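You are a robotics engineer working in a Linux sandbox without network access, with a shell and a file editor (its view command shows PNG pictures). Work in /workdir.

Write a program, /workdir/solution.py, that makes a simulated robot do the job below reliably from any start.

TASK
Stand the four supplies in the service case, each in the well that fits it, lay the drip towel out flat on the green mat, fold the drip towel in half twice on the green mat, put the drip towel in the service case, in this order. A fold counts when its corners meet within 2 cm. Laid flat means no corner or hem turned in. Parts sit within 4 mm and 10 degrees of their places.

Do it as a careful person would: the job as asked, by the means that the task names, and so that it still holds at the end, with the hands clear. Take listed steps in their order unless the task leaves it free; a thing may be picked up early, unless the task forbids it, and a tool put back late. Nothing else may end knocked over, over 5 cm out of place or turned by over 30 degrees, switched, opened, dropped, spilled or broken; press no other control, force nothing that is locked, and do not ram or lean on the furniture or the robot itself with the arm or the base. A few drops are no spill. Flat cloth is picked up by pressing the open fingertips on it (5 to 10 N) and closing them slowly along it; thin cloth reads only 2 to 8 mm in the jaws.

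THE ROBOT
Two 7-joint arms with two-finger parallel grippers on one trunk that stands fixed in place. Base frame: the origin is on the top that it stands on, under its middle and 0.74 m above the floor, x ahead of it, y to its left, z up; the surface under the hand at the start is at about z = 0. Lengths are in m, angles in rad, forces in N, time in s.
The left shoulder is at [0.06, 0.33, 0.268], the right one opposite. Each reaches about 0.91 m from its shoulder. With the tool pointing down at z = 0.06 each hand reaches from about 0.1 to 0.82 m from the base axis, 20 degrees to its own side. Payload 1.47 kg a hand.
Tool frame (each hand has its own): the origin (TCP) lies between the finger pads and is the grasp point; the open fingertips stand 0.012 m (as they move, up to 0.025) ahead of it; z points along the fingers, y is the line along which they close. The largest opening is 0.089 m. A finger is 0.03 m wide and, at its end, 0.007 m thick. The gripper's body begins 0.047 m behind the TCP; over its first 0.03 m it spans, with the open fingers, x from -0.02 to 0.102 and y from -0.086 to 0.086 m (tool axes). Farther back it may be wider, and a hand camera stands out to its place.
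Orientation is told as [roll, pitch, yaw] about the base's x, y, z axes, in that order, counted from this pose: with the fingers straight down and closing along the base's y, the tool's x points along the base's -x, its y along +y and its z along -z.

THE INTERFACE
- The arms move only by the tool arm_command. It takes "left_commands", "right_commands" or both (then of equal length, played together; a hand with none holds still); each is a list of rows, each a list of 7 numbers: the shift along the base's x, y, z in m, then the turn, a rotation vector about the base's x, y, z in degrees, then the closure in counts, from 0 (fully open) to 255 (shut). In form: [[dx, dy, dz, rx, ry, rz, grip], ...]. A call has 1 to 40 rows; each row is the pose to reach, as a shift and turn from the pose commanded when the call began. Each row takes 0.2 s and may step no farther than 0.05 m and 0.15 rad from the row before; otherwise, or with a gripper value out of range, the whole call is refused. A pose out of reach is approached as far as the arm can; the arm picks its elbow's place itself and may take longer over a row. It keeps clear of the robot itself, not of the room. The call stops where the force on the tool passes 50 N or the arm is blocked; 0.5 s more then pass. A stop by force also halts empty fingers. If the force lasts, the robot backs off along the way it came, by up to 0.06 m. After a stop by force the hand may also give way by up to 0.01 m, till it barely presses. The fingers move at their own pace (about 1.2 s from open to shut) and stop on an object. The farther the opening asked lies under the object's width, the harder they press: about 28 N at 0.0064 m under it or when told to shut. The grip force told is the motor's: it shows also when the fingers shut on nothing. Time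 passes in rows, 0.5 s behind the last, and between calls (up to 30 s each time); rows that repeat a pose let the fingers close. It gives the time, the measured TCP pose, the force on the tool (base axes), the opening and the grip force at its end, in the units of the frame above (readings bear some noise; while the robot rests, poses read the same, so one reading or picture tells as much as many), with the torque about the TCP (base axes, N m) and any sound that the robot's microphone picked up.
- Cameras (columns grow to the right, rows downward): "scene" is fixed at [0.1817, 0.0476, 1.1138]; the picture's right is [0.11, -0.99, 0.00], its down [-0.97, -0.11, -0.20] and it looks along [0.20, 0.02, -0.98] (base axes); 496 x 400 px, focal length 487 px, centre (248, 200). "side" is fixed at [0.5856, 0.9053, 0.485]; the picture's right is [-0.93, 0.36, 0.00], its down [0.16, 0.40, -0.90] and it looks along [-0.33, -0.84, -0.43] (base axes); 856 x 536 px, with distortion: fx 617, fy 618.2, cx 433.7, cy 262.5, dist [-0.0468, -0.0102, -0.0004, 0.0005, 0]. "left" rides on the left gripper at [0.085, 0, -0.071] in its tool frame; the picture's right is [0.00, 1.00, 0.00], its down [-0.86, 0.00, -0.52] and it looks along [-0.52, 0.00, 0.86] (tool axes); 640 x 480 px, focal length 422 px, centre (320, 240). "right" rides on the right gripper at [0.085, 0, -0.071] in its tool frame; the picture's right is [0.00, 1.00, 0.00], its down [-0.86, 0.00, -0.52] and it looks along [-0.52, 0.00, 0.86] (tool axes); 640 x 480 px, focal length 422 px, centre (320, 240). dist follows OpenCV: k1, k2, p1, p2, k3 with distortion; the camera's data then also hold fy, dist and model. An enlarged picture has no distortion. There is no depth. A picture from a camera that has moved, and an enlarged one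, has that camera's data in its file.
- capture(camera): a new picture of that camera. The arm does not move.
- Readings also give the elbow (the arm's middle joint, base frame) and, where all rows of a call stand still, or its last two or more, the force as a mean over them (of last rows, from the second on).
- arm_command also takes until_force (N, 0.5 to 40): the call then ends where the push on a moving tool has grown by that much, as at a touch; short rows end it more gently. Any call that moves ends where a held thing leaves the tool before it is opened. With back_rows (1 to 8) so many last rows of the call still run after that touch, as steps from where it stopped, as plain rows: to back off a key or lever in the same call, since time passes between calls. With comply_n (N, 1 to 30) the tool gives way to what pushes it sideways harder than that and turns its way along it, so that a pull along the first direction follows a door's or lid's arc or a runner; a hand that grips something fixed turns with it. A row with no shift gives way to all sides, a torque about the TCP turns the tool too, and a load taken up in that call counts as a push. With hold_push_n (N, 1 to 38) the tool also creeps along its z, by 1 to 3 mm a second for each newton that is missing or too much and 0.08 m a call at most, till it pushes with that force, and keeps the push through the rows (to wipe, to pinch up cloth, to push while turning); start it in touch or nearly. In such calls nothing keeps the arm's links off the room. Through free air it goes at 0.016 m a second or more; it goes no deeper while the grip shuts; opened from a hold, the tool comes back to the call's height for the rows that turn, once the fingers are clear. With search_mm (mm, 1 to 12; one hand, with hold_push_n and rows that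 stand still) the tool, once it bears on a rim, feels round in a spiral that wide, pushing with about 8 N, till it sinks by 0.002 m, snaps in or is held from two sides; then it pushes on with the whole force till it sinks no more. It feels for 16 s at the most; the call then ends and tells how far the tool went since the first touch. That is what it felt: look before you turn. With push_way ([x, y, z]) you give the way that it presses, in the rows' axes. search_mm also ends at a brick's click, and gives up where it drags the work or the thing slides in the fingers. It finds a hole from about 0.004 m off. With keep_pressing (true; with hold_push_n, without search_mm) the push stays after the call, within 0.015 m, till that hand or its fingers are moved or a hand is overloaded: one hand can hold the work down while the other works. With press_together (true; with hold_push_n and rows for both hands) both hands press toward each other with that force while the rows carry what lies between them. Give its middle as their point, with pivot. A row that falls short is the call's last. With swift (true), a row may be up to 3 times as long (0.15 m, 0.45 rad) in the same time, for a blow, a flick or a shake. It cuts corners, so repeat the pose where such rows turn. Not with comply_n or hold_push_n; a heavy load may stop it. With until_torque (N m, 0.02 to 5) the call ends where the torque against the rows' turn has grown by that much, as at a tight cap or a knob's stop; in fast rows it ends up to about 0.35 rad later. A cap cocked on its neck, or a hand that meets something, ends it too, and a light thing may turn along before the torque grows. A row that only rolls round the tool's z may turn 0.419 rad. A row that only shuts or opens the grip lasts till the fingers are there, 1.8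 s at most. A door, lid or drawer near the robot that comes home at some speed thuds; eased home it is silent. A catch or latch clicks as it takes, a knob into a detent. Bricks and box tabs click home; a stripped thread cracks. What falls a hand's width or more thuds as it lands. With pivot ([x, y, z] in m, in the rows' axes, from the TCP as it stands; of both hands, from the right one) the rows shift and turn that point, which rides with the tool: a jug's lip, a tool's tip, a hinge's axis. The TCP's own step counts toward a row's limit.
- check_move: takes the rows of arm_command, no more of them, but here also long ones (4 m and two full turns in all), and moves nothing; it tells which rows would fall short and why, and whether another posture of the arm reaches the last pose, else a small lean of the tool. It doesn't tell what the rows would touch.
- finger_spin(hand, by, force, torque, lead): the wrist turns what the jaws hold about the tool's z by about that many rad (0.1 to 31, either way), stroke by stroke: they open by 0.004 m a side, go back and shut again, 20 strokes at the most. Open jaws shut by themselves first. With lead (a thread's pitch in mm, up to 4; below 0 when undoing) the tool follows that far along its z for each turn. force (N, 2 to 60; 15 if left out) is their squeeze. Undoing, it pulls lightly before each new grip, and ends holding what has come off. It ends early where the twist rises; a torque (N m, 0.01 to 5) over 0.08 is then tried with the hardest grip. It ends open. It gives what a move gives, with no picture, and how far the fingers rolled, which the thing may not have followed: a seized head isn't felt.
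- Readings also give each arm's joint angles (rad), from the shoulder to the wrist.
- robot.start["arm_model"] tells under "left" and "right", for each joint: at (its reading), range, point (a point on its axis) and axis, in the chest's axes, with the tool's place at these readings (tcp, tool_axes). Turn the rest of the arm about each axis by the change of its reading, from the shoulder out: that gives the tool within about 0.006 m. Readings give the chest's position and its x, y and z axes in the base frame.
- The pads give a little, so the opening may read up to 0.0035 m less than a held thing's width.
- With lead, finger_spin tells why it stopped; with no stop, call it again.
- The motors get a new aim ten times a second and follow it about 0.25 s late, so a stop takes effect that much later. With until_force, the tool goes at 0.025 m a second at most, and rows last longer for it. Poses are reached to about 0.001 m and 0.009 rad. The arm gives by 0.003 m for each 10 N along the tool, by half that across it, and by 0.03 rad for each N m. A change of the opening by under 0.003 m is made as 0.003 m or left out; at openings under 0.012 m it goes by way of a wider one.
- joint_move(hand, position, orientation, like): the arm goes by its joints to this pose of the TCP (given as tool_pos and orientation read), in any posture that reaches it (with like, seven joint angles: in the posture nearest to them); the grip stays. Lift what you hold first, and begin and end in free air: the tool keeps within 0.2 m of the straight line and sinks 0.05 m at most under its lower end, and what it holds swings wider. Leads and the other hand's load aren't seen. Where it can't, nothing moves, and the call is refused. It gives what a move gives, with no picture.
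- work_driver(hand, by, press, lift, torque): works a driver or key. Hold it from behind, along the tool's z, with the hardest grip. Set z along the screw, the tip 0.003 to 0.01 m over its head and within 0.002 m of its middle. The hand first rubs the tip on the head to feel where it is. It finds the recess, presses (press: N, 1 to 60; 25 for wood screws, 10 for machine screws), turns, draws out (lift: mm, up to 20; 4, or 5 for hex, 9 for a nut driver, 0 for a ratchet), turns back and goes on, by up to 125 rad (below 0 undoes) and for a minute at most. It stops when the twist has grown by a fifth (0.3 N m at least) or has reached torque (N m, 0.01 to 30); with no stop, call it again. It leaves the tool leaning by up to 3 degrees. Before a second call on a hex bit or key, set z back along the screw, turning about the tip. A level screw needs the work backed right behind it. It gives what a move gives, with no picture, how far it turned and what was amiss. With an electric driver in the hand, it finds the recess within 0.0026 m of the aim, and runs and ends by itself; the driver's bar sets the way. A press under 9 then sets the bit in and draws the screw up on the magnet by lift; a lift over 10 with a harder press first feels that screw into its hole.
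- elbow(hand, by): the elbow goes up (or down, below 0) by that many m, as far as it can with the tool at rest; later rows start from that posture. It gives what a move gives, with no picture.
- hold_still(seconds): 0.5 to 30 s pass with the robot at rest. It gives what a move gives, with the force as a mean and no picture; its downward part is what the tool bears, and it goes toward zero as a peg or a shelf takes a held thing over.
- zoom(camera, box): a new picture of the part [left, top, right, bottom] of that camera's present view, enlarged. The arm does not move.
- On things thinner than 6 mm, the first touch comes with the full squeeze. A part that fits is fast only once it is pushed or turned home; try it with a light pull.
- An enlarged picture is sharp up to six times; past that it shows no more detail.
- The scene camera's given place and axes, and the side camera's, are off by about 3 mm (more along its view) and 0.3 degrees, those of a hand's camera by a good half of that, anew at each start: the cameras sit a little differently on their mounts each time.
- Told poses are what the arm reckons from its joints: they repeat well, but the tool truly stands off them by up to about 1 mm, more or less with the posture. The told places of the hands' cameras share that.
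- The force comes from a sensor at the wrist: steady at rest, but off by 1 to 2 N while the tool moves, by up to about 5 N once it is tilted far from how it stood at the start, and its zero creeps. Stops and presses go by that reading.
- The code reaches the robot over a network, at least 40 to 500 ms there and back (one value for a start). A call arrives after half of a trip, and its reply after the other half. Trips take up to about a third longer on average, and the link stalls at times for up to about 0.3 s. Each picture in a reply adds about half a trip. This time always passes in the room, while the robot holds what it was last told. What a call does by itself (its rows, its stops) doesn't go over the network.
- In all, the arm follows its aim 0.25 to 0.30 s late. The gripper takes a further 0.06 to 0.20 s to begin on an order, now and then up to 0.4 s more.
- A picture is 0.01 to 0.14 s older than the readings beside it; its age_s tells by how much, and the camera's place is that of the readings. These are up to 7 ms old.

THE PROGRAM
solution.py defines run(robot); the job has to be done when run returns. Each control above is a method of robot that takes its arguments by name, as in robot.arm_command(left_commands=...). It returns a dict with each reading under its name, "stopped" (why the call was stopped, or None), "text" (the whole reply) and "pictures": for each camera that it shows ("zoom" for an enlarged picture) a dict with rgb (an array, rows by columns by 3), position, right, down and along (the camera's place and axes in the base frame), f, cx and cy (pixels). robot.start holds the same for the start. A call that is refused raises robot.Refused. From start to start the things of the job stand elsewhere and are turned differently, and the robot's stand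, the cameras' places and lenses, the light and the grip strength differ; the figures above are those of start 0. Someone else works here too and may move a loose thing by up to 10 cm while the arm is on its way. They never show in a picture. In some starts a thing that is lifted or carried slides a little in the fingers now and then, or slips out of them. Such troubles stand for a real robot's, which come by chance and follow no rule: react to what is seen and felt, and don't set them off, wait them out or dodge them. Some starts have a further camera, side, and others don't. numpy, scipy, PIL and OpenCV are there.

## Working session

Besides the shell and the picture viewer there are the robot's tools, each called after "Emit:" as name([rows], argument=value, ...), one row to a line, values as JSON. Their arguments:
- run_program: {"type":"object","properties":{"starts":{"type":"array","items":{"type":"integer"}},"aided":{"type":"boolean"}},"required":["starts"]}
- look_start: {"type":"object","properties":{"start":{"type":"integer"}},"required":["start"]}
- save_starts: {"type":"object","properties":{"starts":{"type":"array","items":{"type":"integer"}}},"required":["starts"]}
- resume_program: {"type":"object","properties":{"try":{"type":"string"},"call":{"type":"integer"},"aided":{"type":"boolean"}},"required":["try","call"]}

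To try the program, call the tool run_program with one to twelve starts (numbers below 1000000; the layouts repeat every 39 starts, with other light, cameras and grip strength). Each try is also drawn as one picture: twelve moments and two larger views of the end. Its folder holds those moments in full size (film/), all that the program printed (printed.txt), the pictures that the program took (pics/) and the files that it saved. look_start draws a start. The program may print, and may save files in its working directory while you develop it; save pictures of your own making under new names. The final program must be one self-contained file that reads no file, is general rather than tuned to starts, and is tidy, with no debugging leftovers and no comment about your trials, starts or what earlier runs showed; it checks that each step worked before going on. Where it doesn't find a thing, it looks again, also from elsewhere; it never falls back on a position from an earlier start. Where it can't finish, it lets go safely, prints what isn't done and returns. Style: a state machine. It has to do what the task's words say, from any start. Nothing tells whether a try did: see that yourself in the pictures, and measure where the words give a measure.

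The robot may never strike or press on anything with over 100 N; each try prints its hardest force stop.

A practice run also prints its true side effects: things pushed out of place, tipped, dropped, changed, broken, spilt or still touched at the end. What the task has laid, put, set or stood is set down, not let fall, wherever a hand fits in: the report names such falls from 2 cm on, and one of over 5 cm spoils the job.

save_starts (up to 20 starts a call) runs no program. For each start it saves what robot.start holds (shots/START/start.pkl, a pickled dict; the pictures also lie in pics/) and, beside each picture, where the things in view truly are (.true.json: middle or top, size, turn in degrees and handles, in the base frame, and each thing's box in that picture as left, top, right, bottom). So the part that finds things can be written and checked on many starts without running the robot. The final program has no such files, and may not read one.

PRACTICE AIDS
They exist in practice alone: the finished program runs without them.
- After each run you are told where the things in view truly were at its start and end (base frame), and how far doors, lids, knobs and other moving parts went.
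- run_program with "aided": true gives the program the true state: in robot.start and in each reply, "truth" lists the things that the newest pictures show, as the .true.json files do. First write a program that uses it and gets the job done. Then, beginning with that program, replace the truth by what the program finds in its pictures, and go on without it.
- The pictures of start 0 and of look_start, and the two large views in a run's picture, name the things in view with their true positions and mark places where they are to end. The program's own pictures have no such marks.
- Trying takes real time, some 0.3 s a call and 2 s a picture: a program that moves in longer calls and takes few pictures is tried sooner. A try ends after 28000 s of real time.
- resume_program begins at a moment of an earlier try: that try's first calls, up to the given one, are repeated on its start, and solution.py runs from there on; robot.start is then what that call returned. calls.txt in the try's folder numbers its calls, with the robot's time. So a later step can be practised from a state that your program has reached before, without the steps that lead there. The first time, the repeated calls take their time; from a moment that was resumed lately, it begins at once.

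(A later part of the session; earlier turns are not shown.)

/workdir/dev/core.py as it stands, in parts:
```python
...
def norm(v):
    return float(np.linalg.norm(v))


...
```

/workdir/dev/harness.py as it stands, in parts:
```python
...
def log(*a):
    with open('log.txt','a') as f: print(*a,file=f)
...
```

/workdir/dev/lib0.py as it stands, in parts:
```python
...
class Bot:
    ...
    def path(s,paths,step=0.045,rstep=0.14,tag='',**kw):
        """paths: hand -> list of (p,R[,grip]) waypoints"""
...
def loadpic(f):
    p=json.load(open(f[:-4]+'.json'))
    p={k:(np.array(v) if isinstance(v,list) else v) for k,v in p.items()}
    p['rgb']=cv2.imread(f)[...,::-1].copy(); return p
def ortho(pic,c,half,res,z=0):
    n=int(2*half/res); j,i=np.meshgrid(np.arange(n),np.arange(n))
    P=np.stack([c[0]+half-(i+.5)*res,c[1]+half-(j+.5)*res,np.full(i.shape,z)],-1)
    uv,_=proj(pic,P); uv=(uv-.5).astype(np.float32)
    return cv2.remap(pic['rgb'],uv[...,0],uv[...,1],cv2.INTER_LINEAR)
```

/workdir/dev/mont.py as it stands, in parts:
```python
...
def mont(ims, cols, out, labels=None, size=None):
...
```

View /workdir/dev/m0.png

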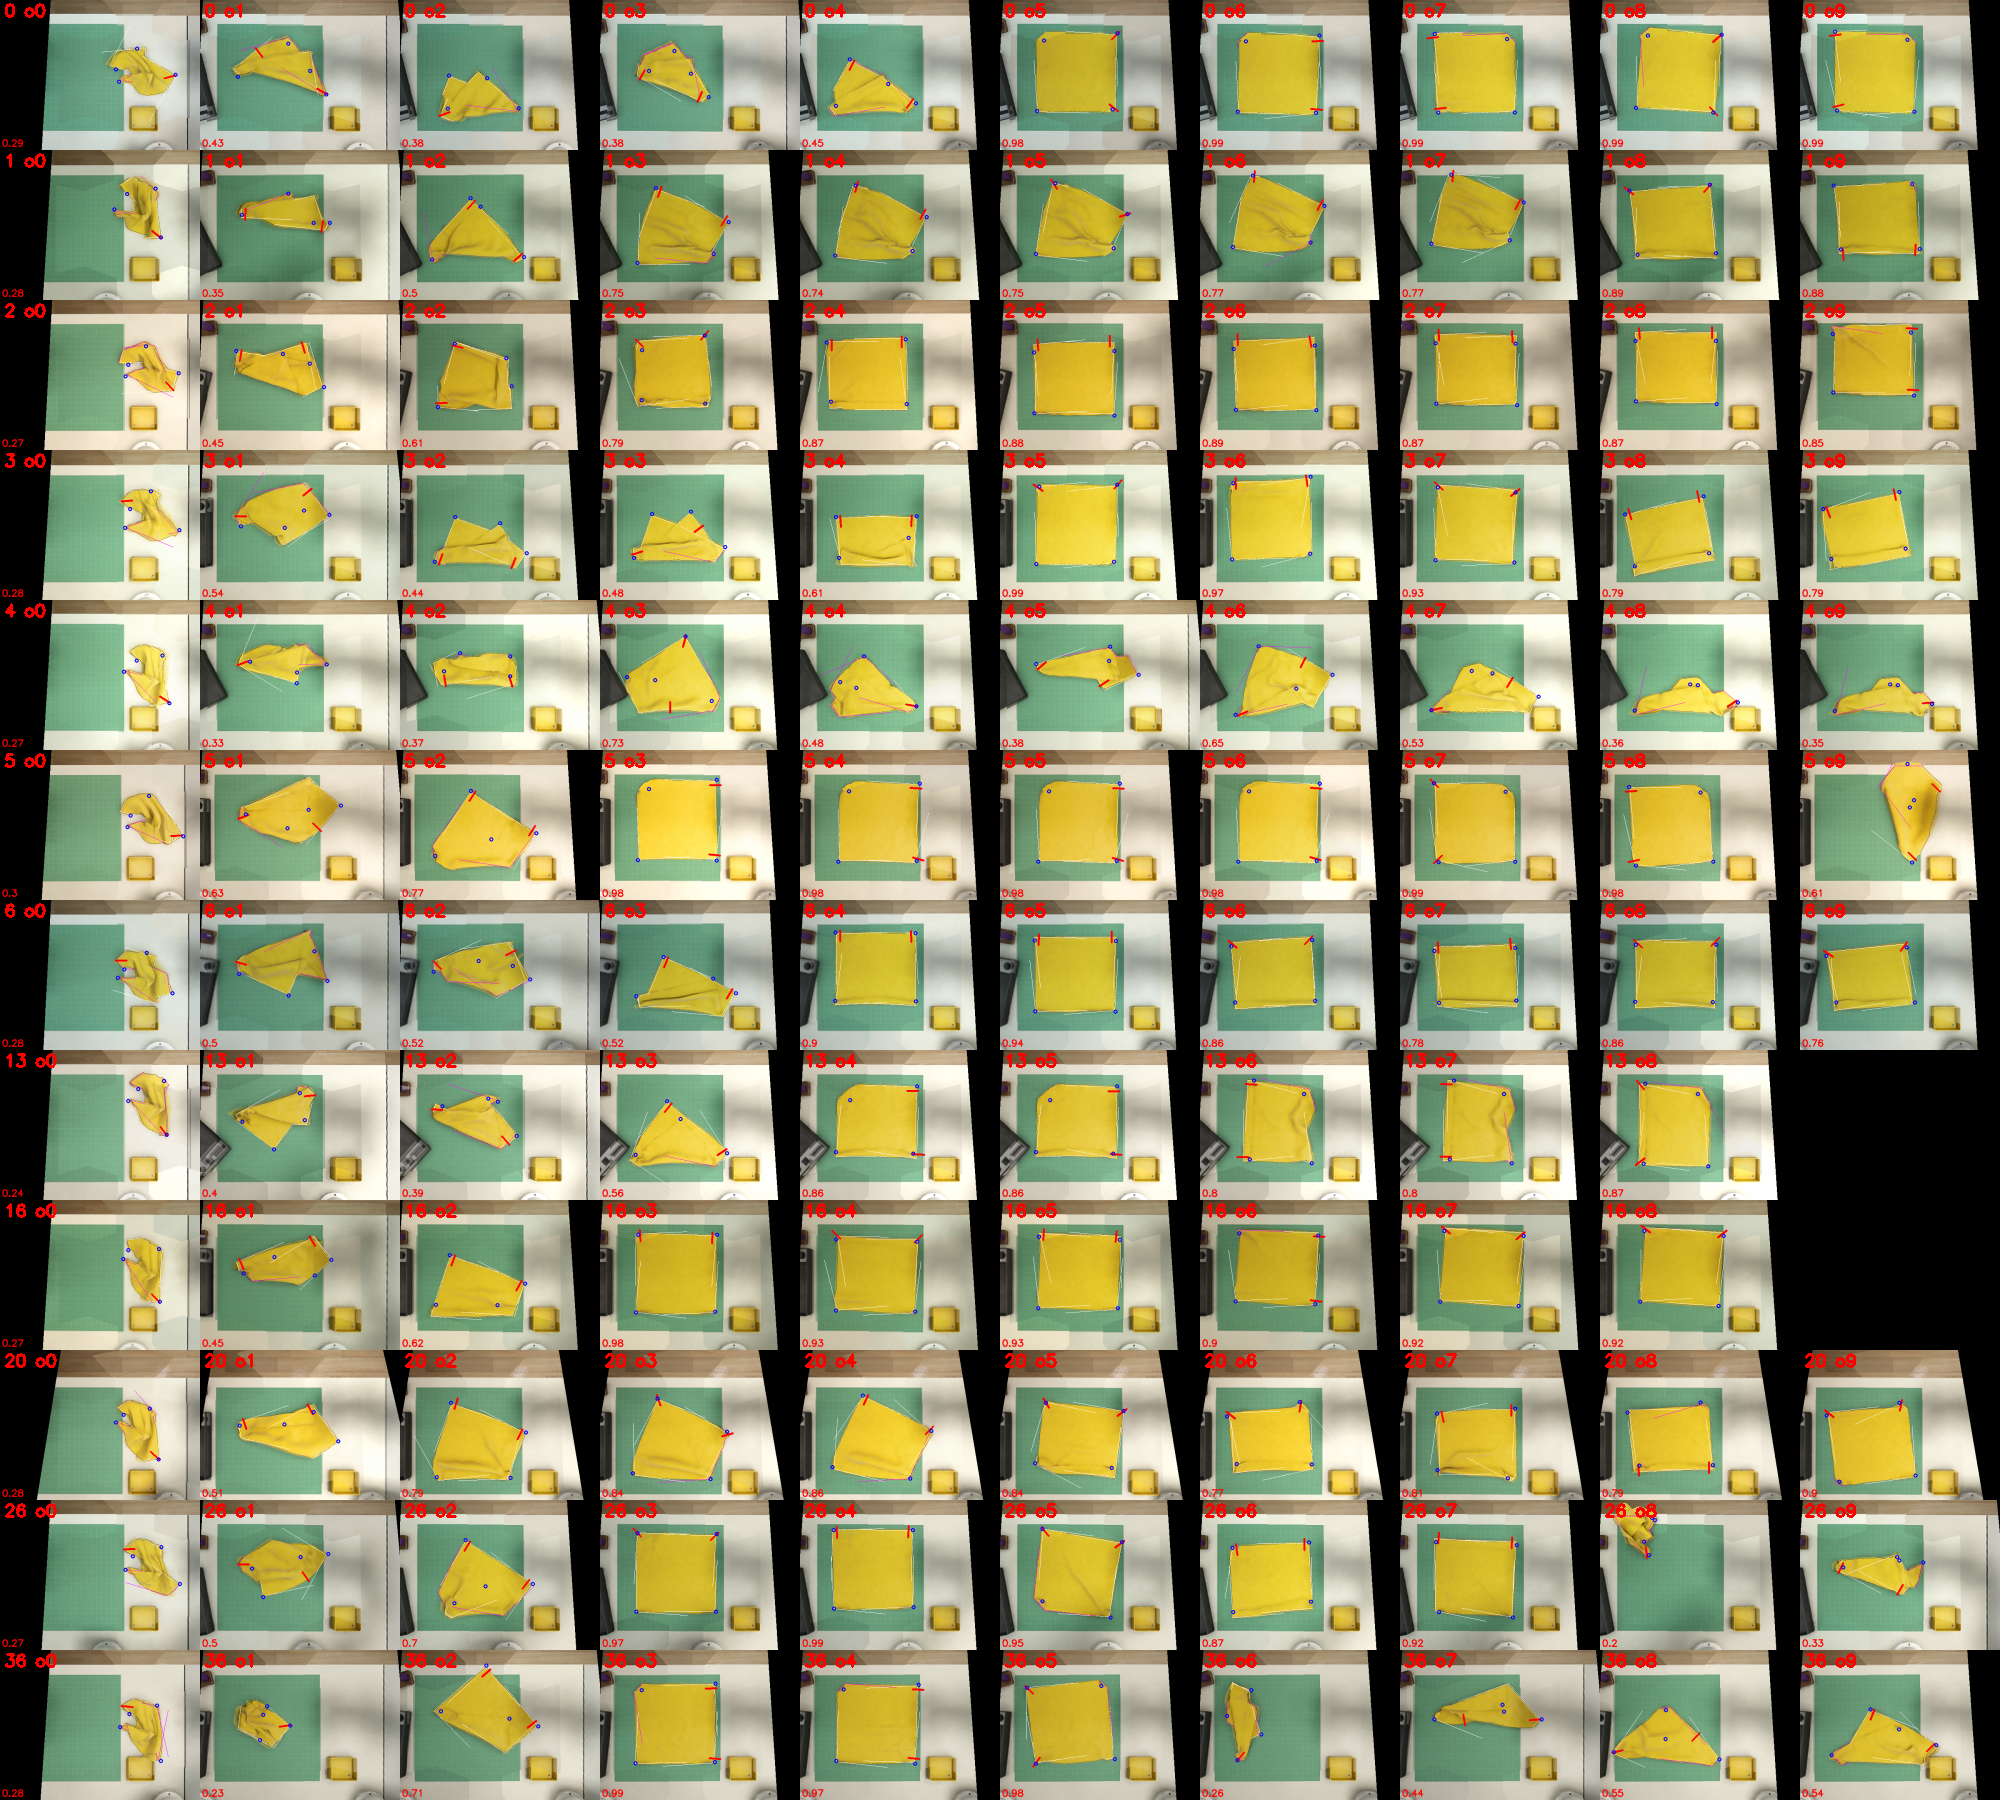

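```bash
cd /workdir
cat > dev/hi.py <<'E'
import sys,glob,re; sys.path.insert(0,'/workdir/dev')
from lib0 import *; from mont import mont
# hi.py RUN cols half res  start:oN ...
run,cols,half,res=sys.argv[1],int(sys.argv[2]),float(sys.argv[3]),float(sys.argv[4]); ims=[];lab=[]
for a in sys.argv[5:]:
    s,ks=a.split(':'); d=f'/workdir/runs/{run}_start{s}/'; L=open(d+'log.txt').read().split('\n'); pics=[];last=None
    for l in L:
        m=re.search(r'(x\d+_watch_r)',l)
        if m: last=m.group(1)
        if l.startswith('towel'): pics.append(last)
    for k in ks.split(','):
        p=loadpic(d+pics[int(k)]+'.png'); t=[t for t in p['truth'] if t['name']=='drip towel'][0]
        ims.append(ortho(p,np.array(t['centre']),half,res)[...,::-1]); lab.append(f"{s}:{k} {t['lies_open']} z{[int(c[2]*1000) for c in t['own_corners']]}")
mont(ims,cols,'/workdir/dev/m0.png',lab)
E
python3 dev/hi.py 009 5 0.19 0.001 0:5,6,7,8,9 5:3,7,8 36:3,4,5 3:5 26:3,4 16:3; grep -B3 -A1 'blocked' runs/009_start16/log.txt | cut -c1-250 | head -14; grep -B4 'STOP' runs/009_start4/log.txt | cut -c1-290; grep -B2 "robot's body" runs/009_start{36,5}/log.txt -h | cut -c1-290
```

```text
towel (0.92, [[0.261, -0.275, 0.009], [0.534, -0.294, 0.001], [0.553, 0.014, 0.001], [0.277, 0.031, 0.002]]) area 0.0905 [0.295 0.32 ]
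spread plan [1000.0, np.float64(7.763401767119988)]
  #112 [209.3/548] joint  dq=0.06 | l [0.557 0.008 0.109] [ 0.   -0.    2.44] F=[0.  0.2 0. ] w=0.0887 g=0.0 q=[-0.3  1.   1.2  1.6 -0.9  1.3  0.4]  
  #113 [212.4/551] joint  dq=3.00 | r [ 0.427 -0.448  0.514] [ 0.84  0.56 -2.06] F=[ 0.  -0.1 -0.6] w=0.0887 g=0.1 q=[ 0.7 -1.2 -0.5  2.3 -0.8  1.  -0.5] STOP stopped (right hand): the arm was blocked (upper arm on something outside); the commanded p
SETBACK the right hand did not arrive
--
towel (0.92, [[0.261, -0.275, 0.009], [0.534, -0.294, 0.001], [0.553, 0.014, 0.001], [0.277, 0.031, 0.002]]) area 0.0904 [0.295 0.319]
spread plan [1000.0, np.float64(7.024233672538251)]
  #121 [224.4/569] joint  dq=0.05 | l [0.561 0.009 0.11 ] [0.   0.   2.49] F=[-0.1  0.4 -0.1] w=0.0887 g=0.1 q=[-0.3  0.9  1.2  1.6 -0.9  1.2  0.4]  ['hardest press of base, trunk or arm so far: 50 N', 'stops so far: 1']
  #122 [228.2/574] joint  dq=2.08 | r [ 0.463 -0.379  0.57 ] [ 1.72  0.04 -2.08] F=[ 0.8  0.1 -1.1] w=0.0887 g=0.1 q=[-0.3 -0.9  0.2  2.5 -1.9  0.3  0.5] STOP stopped (right hand): the arm was blocked; the commanded pose is now the measured one ['the
SETBACK the right hand did not arrive
  #123 [229.9/576] arm_c1  | l [0.561 0.01  0.11 ] [-0.   -0.    2.48] F=[0.  0.4 0.1] w=0.0367 g=0.0 q=[-0.3  0.9  1.2  1.6 -0.9  1.2  0.4] | r [ 0.463 -0.379  0.57 ] [ 1.72  0.04 -2.08] F=[ 0.7  0.1 -1.2] w=0.0364 g=0.0 q=[-0.3 -0.9  0.2  2.5 -1.9 
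  #124 [230.7/577] arm_c1  | l [0.561 0.01  0.13 ] [-0.   -0.    2.49] F=[-0.1  0.5 -0.3] w=0.0367 g=0.1 q=[-0.3  0.9  1.2  1.6 -0.9  1.3  0.4] | r [ 0.463 -0.379  0.57 ] [ 1.72  0.04 -2.08] F=[ 0.6  0.  -1.3] w=0.0364 g=0.2 q=[-0.3 -0.9  0.2  2.5 -1
  #125 [232.3/579] joint  dq=1.49 | r [ 0.434 -0.403  0.624] [ 1.74  0.2  -2.13] F=[ 0.7 -0.1 -1.1] w=0.0364 g=0.1 q=[-0.2 -0.9  0.1  2.4 -1.7  0.5  0.3] STOP stopped (right hand): the arm was blocked (upper arm on something outside); the commanded p
drag plan 2.431466319879898
  #122 [300.1/861] joint  dq=0.01 | r [ 0.27  -0.228  0.109] [-0.   -0.   -2.54] F=[ 0.5  0.4 -0.1] w=0.0889 g=0.0 q=[-1.7  1.2  2.1  2.9 -1.   1.3  0.6]  
  #123 [302.6/866] arm_c4  | r [ 0.27  -0.228  0.029] [ 0.    0.   -2.54] F=[0.6 0.4 0.2] w=0.0439 g=0.1 q=[-2.2  0.4  2.5  3.1 -0.6  0.5  0.2]  
  #124 [305.3/877] arm_c6 {'hold_push_n': 7.0} | r [ 0.267 -0.22   0.027] [-0.01  0.01 -2.54] F=[-13.3  27.7   8.7] w=0.0185 g=26.3 q=[-2.2  0.4  2.5  3.1 -0.5  0.4  0.2]  
  #125 [306.4/881] arm_c2  | r [ 0.267 -0.219  0.028] [-0.01  0.02 -2.55] F=[1.1 2.7 0.2] w=0.0164 g=27.2 q=[-2.2  0.4  2.5  3.1 -0.5  0.4  0.2] STOP stopped in row 2 (right hand): the force on the tool passed its limit at 58 N (the readings are from after the stop); th ['stops so far: 1, 
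SETBACK the right hand did not arrive
  #126 [309.2/891] arm_c8  | l [0.422 0.523 0.196] [-0.3   0.28  1.55] F=[ 0.   0.6 -0.6] w=0.0889 g=0.1 q=[ 0.9 -1.3 -1.3  2.3 -1.   1.3 -1.4] | r [ 0.268 -0.219  0.028] [-0.01  0.02 -2.55] F=[ 1.2  1.  -0.4] w=0.0161 g=26.8 q=[-2.2  0.4  2.5  3.1 -0.5  0.4  0.2] STOP stopped in row 6 (le
laid ('left', 'right')
  #76 [182.3/521] arm_c1  | l [0.259 0.169 0.031] [-0.   -0.    1.53] F=[-0.1 -0.1  0. ] w=0.0356 g=0.1 q=[-1.3  1.2  1.6  2.9 -1.4  1.3 -0. ] | r [ 0.259 -0.101  0.031] [-0.   -0.   -1.54] F=[-0.2  0.1 -0.4] w=0.0356 g=0.1 q=[-0.9  0.6  1.6  2.8 -1.   0.7 -0. ]  
  #77 [183.5/525] arm_c6  | l [0.238 0.168 0.031] [-0.   -0.    1.53] F=[ 0.  -0.1  0.1] w=0.0356 g=0.1 q=[-1.3  1.2  1.7  2.9 -1.4  1.2  0. ] | r [ 0.219 -0.101  0.031] [ 0.    0.   -1.53] F=[-0.1  0.1 -0.3] w=0.0356 g=0.2 q=[-1.   0.6  1.7  2.9 -1.   0.7  0.1]  ["left hand out of reach, 
--
laid ('left', 'right')
  #122 [254.7/634] arm_c1  | l [0.259 0.171 0.03 ] [0.   0.01 1.62] F=[0.3 0.  0.2] w=0.0348 g=0.1 q=[-1.3  1.2  1.7  2.9 -1.4  1.2  0.1] | r [ 0.258 -0.101  0.032] [-0.    0.   -1.38] F=[ 0.  -0.4 -0.2] w=0.0348 g=0.0 q=[-0.9  1.   1.6  2.7 -1.3  1.1 -0. ]  
  #123 [255.9/637] arm_c6  | l [0.24  0.171 0.03 ] [0.   0.01 1.62] F=[0.2 0.2 0.5] w=0.0348 g=0.2 q=[-1.3  1.2  1.7  2.9 -1.4  1.2  0.1] | r [ 0.219 -0.101  0.03 ] [ 0.    0.   -1.38] F=[-0.3 -0.5 -0.4] w=0.0348 g=0.0 q=[-0.9  1.   1.6  2.8 -1.3  1.   0.1]  ["left hand out of reach, appro
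```

View /workdir/dev/m0.png

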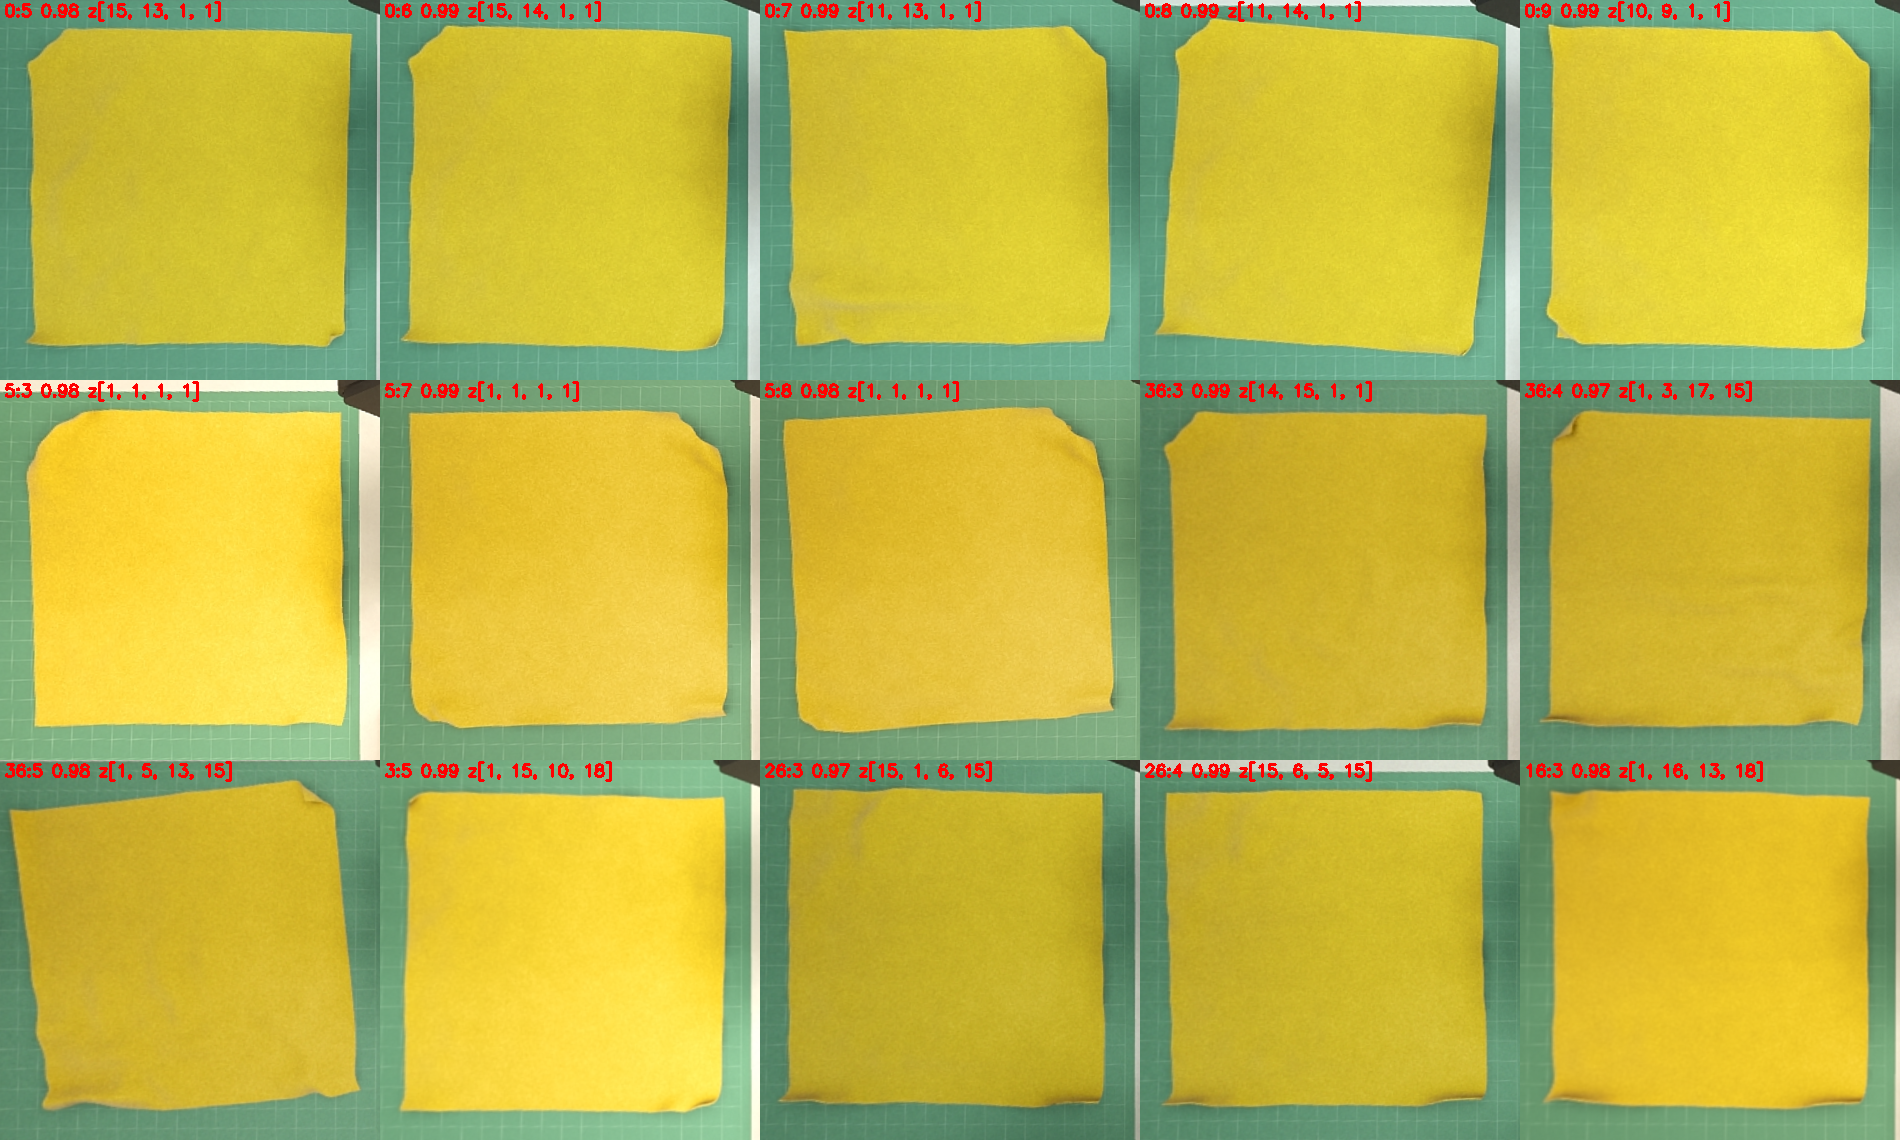

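```bash
cd /workdir; python3 - <<'E'
import re,numpy as np
for s in (0,5,13,36,3,16,26,6,20,1):
    C=None; out=[]
    for l in open(f'runs/009_start{s}/log.txt'):
        if l.startswith('towel'):
            op,C=eval(l[6:l.index(' area')]); C=np.array(C)
            e=[np.linalg.norm(C[i]-C[(i+1)%4]) for i in range(4)]
            out.append(f'\n  {op} '+(f"sides{np.round(np.array(e)*1000).astype(int)} diag{[int(1000*np.linalg.norm(C[i]-C[i+2])) for i in(0,1)]}" if op>0.8 else ''))
        if 'hold_push_n' in l:
            for h,p,w in re.findall(r'\| (.) \[([^\]]*)\].*? w=([0-9.]+)',l):
                p=np.array(p.split(),float); d=np.linalg.norm(C[:,:2]-p[:2],axis=1); out.append(f'{h}:c{d.argmin()}@{int(d.min()*1000)} w{float(w)*1000:.1f}')
    t=' '.join(out).split('\n'); print(s,' |'.join(t[1:7]))
E
cat > /tmp/c.py <<'E'
import sys,glob; sys.path.insert(0,'/workdir/dev')
from lib0 import *; from mont import mont
ims=[];lab=[]
for s,ks in ((0,(0,1,2)),(5,(0,1,2,3)),(36,(1,))):
    fs=sorted(glob.glob(f'/workdir/runs/009_start{s}/x*pinched*png'))
    for k in ks: ims.append(cv2.imread(fs[k])); lab.append(f'{s} '+fs[k].split('/')[-1])
mont(ims,4,'/workdir/dev/m0.png',lab,(480,360))
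E
python3 /tmp/c.py
```

```text
0   0.29  r:c3@23 w2.8  |  0.43  l:c0@117 w2.5 r:c1@22 w3.1  |  0.38  r:c3@27 w5.3  |  0.38  l:c3@29 w6.8 r:c1@36 w9.6  |  0.45  l:c0@25 w5.9 r:c1@24 w1.9  |  0.98 sides[294 297 288 277] diag[436, 378] l:c1@10 w1.5 r:c2@12 w0.0 
5   0.3  r:c3@26 w3.2  |  0.63  l:c3@12 w4.4 r:c0@75 w2.4  |  0.77  l:c0@20 w1.5 r:c1@21 w1.5  |  0.98 sides[307 315 267 281] diag[439, 384] l:c1@24 w2.0 r:c2@21 w0.0  |  0.98 sides[306 302 277 277] diag[439, 379]  |  0.98 sides[306 302 277 277] diag[439, 379] 
13   0.24  r:c3@18 w3.9  |  0.4  r:c1@40 w2.3  |  0.39  l:c1@24 w4.4 r:c3@48 w2.3  |  0.56  l:c2@24 w3.7 r:c3@20 w2.8  |  0.86 sides[268 210 301 264] diag[408, 323]  |  0.86 sides[268 210 301 264] diag[408, 323] l:c3@13 w1.6 r:c0@23 w2.1 
36   0.28  r:c1@32 w7.6  |  0.23  r:c3@24 w2.5  |  0.71  l:c0@28 w2.9 r:c1@26 w3.2  |  0.99 sides[308 306 290 285] diag[440, 399] l:c2@24 w2.5 r:c1@14 w2.2  |  0.97 sides[307 307 280 293] diag[436, 401] l:c1@22 w2.5 r:c0@17 w1.4  |  0.98 sides[308 298 290 290] diag[440, 396] l:c2@12 w2.2 r:c1@7 w0.7 
3   0.28  r:c1@34 w4.4  |  0.54  l:c1@40 w3.2 r:c0@73 w2.8  |  0.44  l:c1@25 w4.0 r:c3@64 w2.8  |  0.48  l:c1@26 w3.6 r:c0@72 w2.4  |  0.61  l:c2@24 w3.2 r:c3@26 w2.8  |  0.99 sides[303 301 303 302] diag[442, 412] l:c1@1 w2.4 r:c0@1 w0.0 
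16   0.27  r:c3@20 w3.2  |  0.45  l:c3@39 w2.7 r:c1@103 w11.2  |  0.62  l:c2@25 w2.4 r:c1@24 w2.4  |  0.98 sides[299 309 303 307] diag[437, 423] l:c3@9 w1.5 r:c0@21 w2.4  |  0.93 sides[272 315 278 309] diag[417, 415] l:c2@17 w0.0 r:c1@13 w0.0  |  0.93 sides[267 316 279 311] diag[415, 415] l:c2@23 w4.8 r:c1@19 w1.2 
26   0.27  r:c1@30 w3.0  |  0.5  l:c1@35 w3.4 r:c0@78 w4.6  |  0.7  l:c0@23 w2.3 r:c3@25 w2.3  |  0.97 sides[306 309 303 310] diag[435, 433] l:c1@5 w1.5 r:c2@11 w0.0  |  0.99 sides[306 310 300 310] diag[434, 432] l:c1@17 w1.5 r:c2@18 w2.7  |  0.95 sides[283 274 297 315] diag[435, 387] l:c0@20 w1.9 r:c3@17 w2.7 
6   0.28  r:c1@38 w2.8  |  0.5  r:c1@42 w3.9  |  0.52  l:c1@31 w3.2 r:c0@52 w2.3  |  0.52  l:c2@23 w2.3 r:c3@26 w3.7  |  0.9 sides[312 266 315 265] diag[409, 412] l:c1@24 w2.3 r:c0@21 w2.3  |  0.94 sides[313 276 316 277] diag[420, 417] l:c2@18 w10.8 r:c3@24 w2.3 
20   0.28  r:c3@21 w3.1  |  0.51  l:c3@20 w2.4 r:c0@18 w3.6  |  0.79  l:c2@22 w0.0 r:c1@25 w2.9  |  0.84 sides[195 300 306 304] diag[374, 401] l:c2@7 w0.0 r:c1@11 w1.9  |  0.86 sides[205 301 302 306] diag[373, 410] l:c2@20 w1.9 r:c1@10 w1.9  |  0.84 sides[227 299 240 306] diag[400, 361] l:c3@6 w2.4 r:c0@11 w1.7 
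1   0.28  r:c3@22 w2.0  |  0.35  l:c3@15 w2.8 r:c1@33 w2.8  |  0.5  l:c0@24 w2.4 r:c1@21 w4.0  |  0.75  l:c3@20 w4.8 r:c2@18 w0.0  |  0.74  l:c3@7 w2.4 r:c2@17 w0.0  |  0.75  l:c3@4 w2.0 r:c2@12 w0.0 
```

```bash
cd /workdir && cat mk.sh && wc -l src/*.py dev/*.py && cat src/a_geometry.py src/b_arm.py
```

```text
#!/bin/bash
# mk.sh EXP : dev build;  mk.sh : final build
cd /workdir
if [ -n "$1" ]; then cat src/[a-z]_*.py dev/harness.py dev/$1.py > solution.py
else cat src/[a-z]_*.py | grep -v '^\s*dbg(' > solution.py; fi
cat src/[a-z]_*.py dev/harness.py > dev/core.py
python3 -m py_compile solution.py && wc -l solution.py
  102 src/a_geometry.py
  127 src/b_arm.py
  149 src/c_body.py
  213 src/d_vision.py
  232 src/e_towel.py
  893 dev/core.py
   19 dev/exp1.py
   35 dev/exp2.py
   70 dev/harness.py
   14 dev/hi.py
   15 dev/kin.py
   70 dev/lib0.py
   92 dev/lib1.py
   18 dev/mont.py
   19 dev/off.py
   18 dev/ov.py
   10 dev/t.py
   26 dev/tab.py
   19 dev/xs.py
 2141 total
"""Stands four supplies in a service case, then spreads, folds and stows a drip towel."""
import itertools
from typing import NamedTuple

import cv2
import numpy as np
from scipy import ndimage
from scipy.optimize import least_squares
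from scipy.spatial.transform import Rotation

HANDS = ("left", "right")
SIDE = {"left": 1.0, "right": -1.0}
OTHER = {"left": "right", "right": "left"}
UP = np.array([0.0, 0.0, 1.0])


class Setback(Exception):
    """A step did not work; the state machine decides how to go on."""


# ---------------------------------------------------------------- geometry

def vec(*values):
    return np.array(values, float)


def at(point, z):
    return vec(point[0], point[1], z)


def norm(v):
    return float(np.linalg.norm(v))


def unit(v):
    return np.asarray(v, float) / max(norm(v), 1e-9)


def heading(v):
    return float(np.arctan2(v[1], v[0]))


def along(angle):
    return vec(np.cos(angle), np.sin(angle))


def perp(v):
    return vec(-v[1], v[0])


def wrap(angle, period=2 * np.pi):
    return (angle + period / 2) % period - period / 2


def turn(rotvec):
    return Rotation.from_rotvec(rotvec).as_matrix()


def rotvec_between(start, end):
    return Rotation.from_matrix(end @ start.T).as_rotvec()


FINGERS_DOWN = np.diag([-1.0, 1.0, -1.0])


class Pose(NamedTuple):
    p: np.ndarray
    R: np.ndarray

    def shifted(self, shift):
        return Pose(self.p + shift, self.R)

    def raised(self, height):
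        return Pose(self.p + height * UP, self.R)

    def at_height(self, z):
        return Pose(at(self.p, z), self.R)

    def toward(self, other, share):
        spin = turn(share * rotvec_between(self.R, other.R))
        return Pose(self.p + share * (other.p - self.p), spin @ self.R)


def tool(point, yaw, lean=(0.0, 0.0)):
    """Fingers down, closing across `yaw`; the wrist leans along `lean` by its length in rad."""
    tilt = turn(vec(-lean[1], lean[0], 0.0))
    return Pose(np.asarray(point, float), tilt @ turn(yaw * UP) @ FINGERS_DOWN)


def subdivide(paths, step, turn_step=0.14):
    """Cuts the hands' waypoint lists, which are equally long, into rows that run together."""
    rows = {hand: [path[0]] for hand, path in paths.items()}
    for i in range(1, len(next(iter(paths.values())))):
        legs = [(path[i - 1], path[i]) for path in paths.values()]
        count = max(max(norm(b.p - a.p) / step, norm(rotvec_between(a.R, b.R)) / turn_step)
                    for a, b in legs)
        count = max(1, int(np.ceil(count)))
        for hand, (a, b) in zip(paths, legs):
            rows[hand] += [a.toward(b, k / count) for k in range(1, count + 1)]
    return rows


# ---------------------------------------------------------------- arm model

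# Balls that cover the gripper: x, y, z in the tool frame, and radius.
HAND_BALLS = np.array([
    [0.0, 0.025, -0.005, 0.022], [0.0, -0.025, -0.005, 0.022],
    [0.0, 0.045, -0.065, 0.032], [0.0, -0.045, -0.065, 0.032],
    [0.0, 0.0, -0.11, 0.05], [0.0, 0.0, -0.17, 0.05], [0.0, 0.0, -0.23, 0.055],
    [0.085, 0.0, -0.078, 0.034], [0.055, 0.0, -0.115, 0.03], [-0.055, 0.0, -0.15, 0.03]])
LINK_RADII = vec(0.085, 0.085, 0.075, 0.07, 0.065, 0.065)
BALL_RADII = np.concatenate([HAND_BALLS[:, 3], LINK_RADII])
ELBOW_BALL = len(HAND_BALLS) + 1
BACK_LIMIT = -0.05                # the elbow stays ahead of this x, clear of the wall
CAMERA_POLE = vec(0.03, 0.0)
UNFIT = 1000.0                    # cost of a posture or path that cannot be used


def penalty(margin, wanted):
    """Zero at the wanted margin, one at none, and UNFIT below none."""
    return np.clip(1 - margin / wanted, 0, None) ** 2 + UNFIT * (margin < 0)


def gap_between(balls_a, balls_b):
    """Least distance between two arms' balls, for each leading index."""
    spans = np.linalg.norm(balls_a[..., :, None, :] - balls_b[..., None, :, :], axis=-1)
    return (spans - BALL_RADII[:, None] - BALL_RADII).min(axis=(-1, -2))


class Arm:
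    """Kinematics of one arm, worked for many postures at once."""

    def __init__(self, hand, start):
        model = start["arm_model"][hand]
        origin, axes = np.array(start["chest position"]), np.array(start["chest axes"])
        self.side = SIDE[hand]
        self.zero = np.array(model["at"])
        self.low, self.high = np.array(model["range"]).T
        self.points = origin + np.array(model["point"]) @ axes
        self.axes = np.array([unit(a) for a in np.array(model["axis"]) @ axes])
        self.skews = np.array([np.cross(np.eye(3), a) for a in self.axes])
        self.tcp = origin + np.array(model["tcp"]) @ axes
        self.tool_axes = Rotation.from_matrix((np.array(model["tool_axes"]) @ axes).T).as_matrix()
        self.shoulder = self.points[0]
        self.seeds = np.random.default_rng(0).uniform(self.low, self.high, (90, 7))

    def forward(self, q):
        """Tool places and axes, joint places and Jacobians of the postures q."""
        R, t = np.tile(np.eye(3), (len(q), 1, 1)), np.zeros((len(q), 3))
        points, axes = [], []
        for i, K in enumerate(self.skews):
            points.append(R @ self.points[i] + t)
            axes.append(R @ self.axes[i])
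            angle = (q[:, i] - self.zero[i])[:, None, None]
            R = R @ (np.eye(3) + np.sin(angle) * K + (1 - np.cos(angle)) * (K @ K))
            t = points[-1] - R @ self.points[i]
        p, points, axes = R @ self.tcp + t, np.stack(points, 1), np.stack(axes, 1)
        jacobian = np.concatenate([np.cross(axes, p[:, None] - points), axes], 2)
        return p, R @ self.tool_axes, points, jacobian.transpose(0, 2, 1)

    def approach(self, q, pose, steps):
        """Moves the postures to the pose with least joint motion, as the controller does."""
        for _ in range(steps):
            p, R, _, J = self.forward(q)
            error = np.concatenate([pose.p - p, np.cross(R, pose.R, axis=-2).sum(-1) / 2], 1)
            JT = J.transpose(0, 2, 1)
            dq = (JT @ np.linalg.solve(J @ JT + 1e-4 * np.eye(6), error[..., None]))[..., 0]
            q = q + dq / np.maximum(1, np.abs(dq).max(1, keepdims=True) / 0.6)
        p, R, _, _ = self.forward(q)
        return q, np.linalg.norm(pose.p - p, axis=1) + 0.1 * np.linalg.norm(pose.R - R, axis=(1, 2))

    def postures(self, pose, now):
        """Postures that reach the pose, some of them near the present one."""
        near = now + np.random.default_rng(1).normal(0, 0.5, (40, 7)) * np.linspace(0, 1, 40)[:, None]
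        q, miss = self.approach(np.vstack([near, self.seeds]), pose, 25)
        q = self.low + (q - self.low) % (2 * np.pi)
        return q[(miss < 0.002) & (q < self.high).all(1)]

    def balls(self, q):
        p, R, points, _ = self.forward(q)
        shoulder, elbow, wrist = points[:, 0], points[:, 3], points[:, 5]
        links = [(shoulder + elbow) / 2] + [elbow + s * (wrist - elbow) for s in np.linspace(0, 1, 5)]
        hand = p[:, None] + HAND_BALLS[:, :3] @ R.transpose(0, 2, 1)
        return np.concatenate([hand, np.stack(links, 1)], 1)

    def strain(self, q, balls):
        """How near the postures come to joint stops, the room and the robot's own columns."""
        elbow, links = balls[:, ELBOW_BALL], balls[:, ELBOW_BALL:]
        outer = np.r_[:len(HAND_BALLS), -2, -1]
        cost = penalty(np.minimum(q - self.low, self.high - q).min(1) - 0.04, 0.35)
        cost += penalty(balls[..., 0].min(1) - BACK_LIMIT, 0.1)
        cost += penalty(links[..., 2].min(1) - 0.17, 0.08)
        cost += 0.3 * penalty(self.side * elbow[:, 1] - 0.05, 0.28)
        cost += 0.3 * penalty(elbow[:, 2] - 0.17, 0.3)
        pole = np.linalg.norm(balls[..., :2] - CAMERA_POLE, axis=2) - BALL_RADII
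        cost += penalty(pole.min(1) - 0.05, 0.04)
        for foot in (self.shoulder, self.shoulder * vec(1, -1, 1)):
            offset = balls[:, outer] - foot
            offset[..., 2] = np.maximum(offset[..., 2], 0)
            cost += penalty((np.linalg.norm(offset, axis=2) - BALL_RADII[outer]).min(1) - 0.075, 0.06)
        return cost

    def rehearse(self, q, rows):
        """Cost of running the rows from each posture, and the balls in every row."""
        worst, trail = np.zeros(len(q)), []
        for pose in rows:
            moved, miss = self.approach(q, pose, 2)
            trail.append(self.balls(moved))
            jerk = penalty(0.7 - np.abs(moved - q).max(1), 0.45)
            worst = np.maximum(worst, self.strain(moved, trail[-1]) + jerk + UNFIT * (miss > 0.003))
            q = moved
        return worst, np.stack(trail, 1)

    def transit(self, now, q, other_balls):
        """Cost of going from the present posture straight to each of the postures q."""
        shares = np.linspace(0, 1, 9)[1:-1]
        ends = self.forward(np.vstack([now, q]))[0]
        cost = np.zeros(len(q))
        for share in shares:
            between = now + share * (q - now)
            balls = self.balls(between)
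            tip = balls[:, :2].mean(1)
            stray = np.linalg.norm(tip - (ends[0] + share * (ends[1:] - ends[0])), axis=1)
            sag = np.minimum(ends[0, 2], ends[1:, 2]) - tip[:, 2]
            risk = (self.strain(between, balls) >= UNFIT) | (gap_between(balls, other_balls) < 0)
            cost = np.maximum(cost, 5.0 * (risk | (stray > 0.19) | (sag > 0.04)))
        return cost + 0.05 * np.abs(q - now).sum(1)
```

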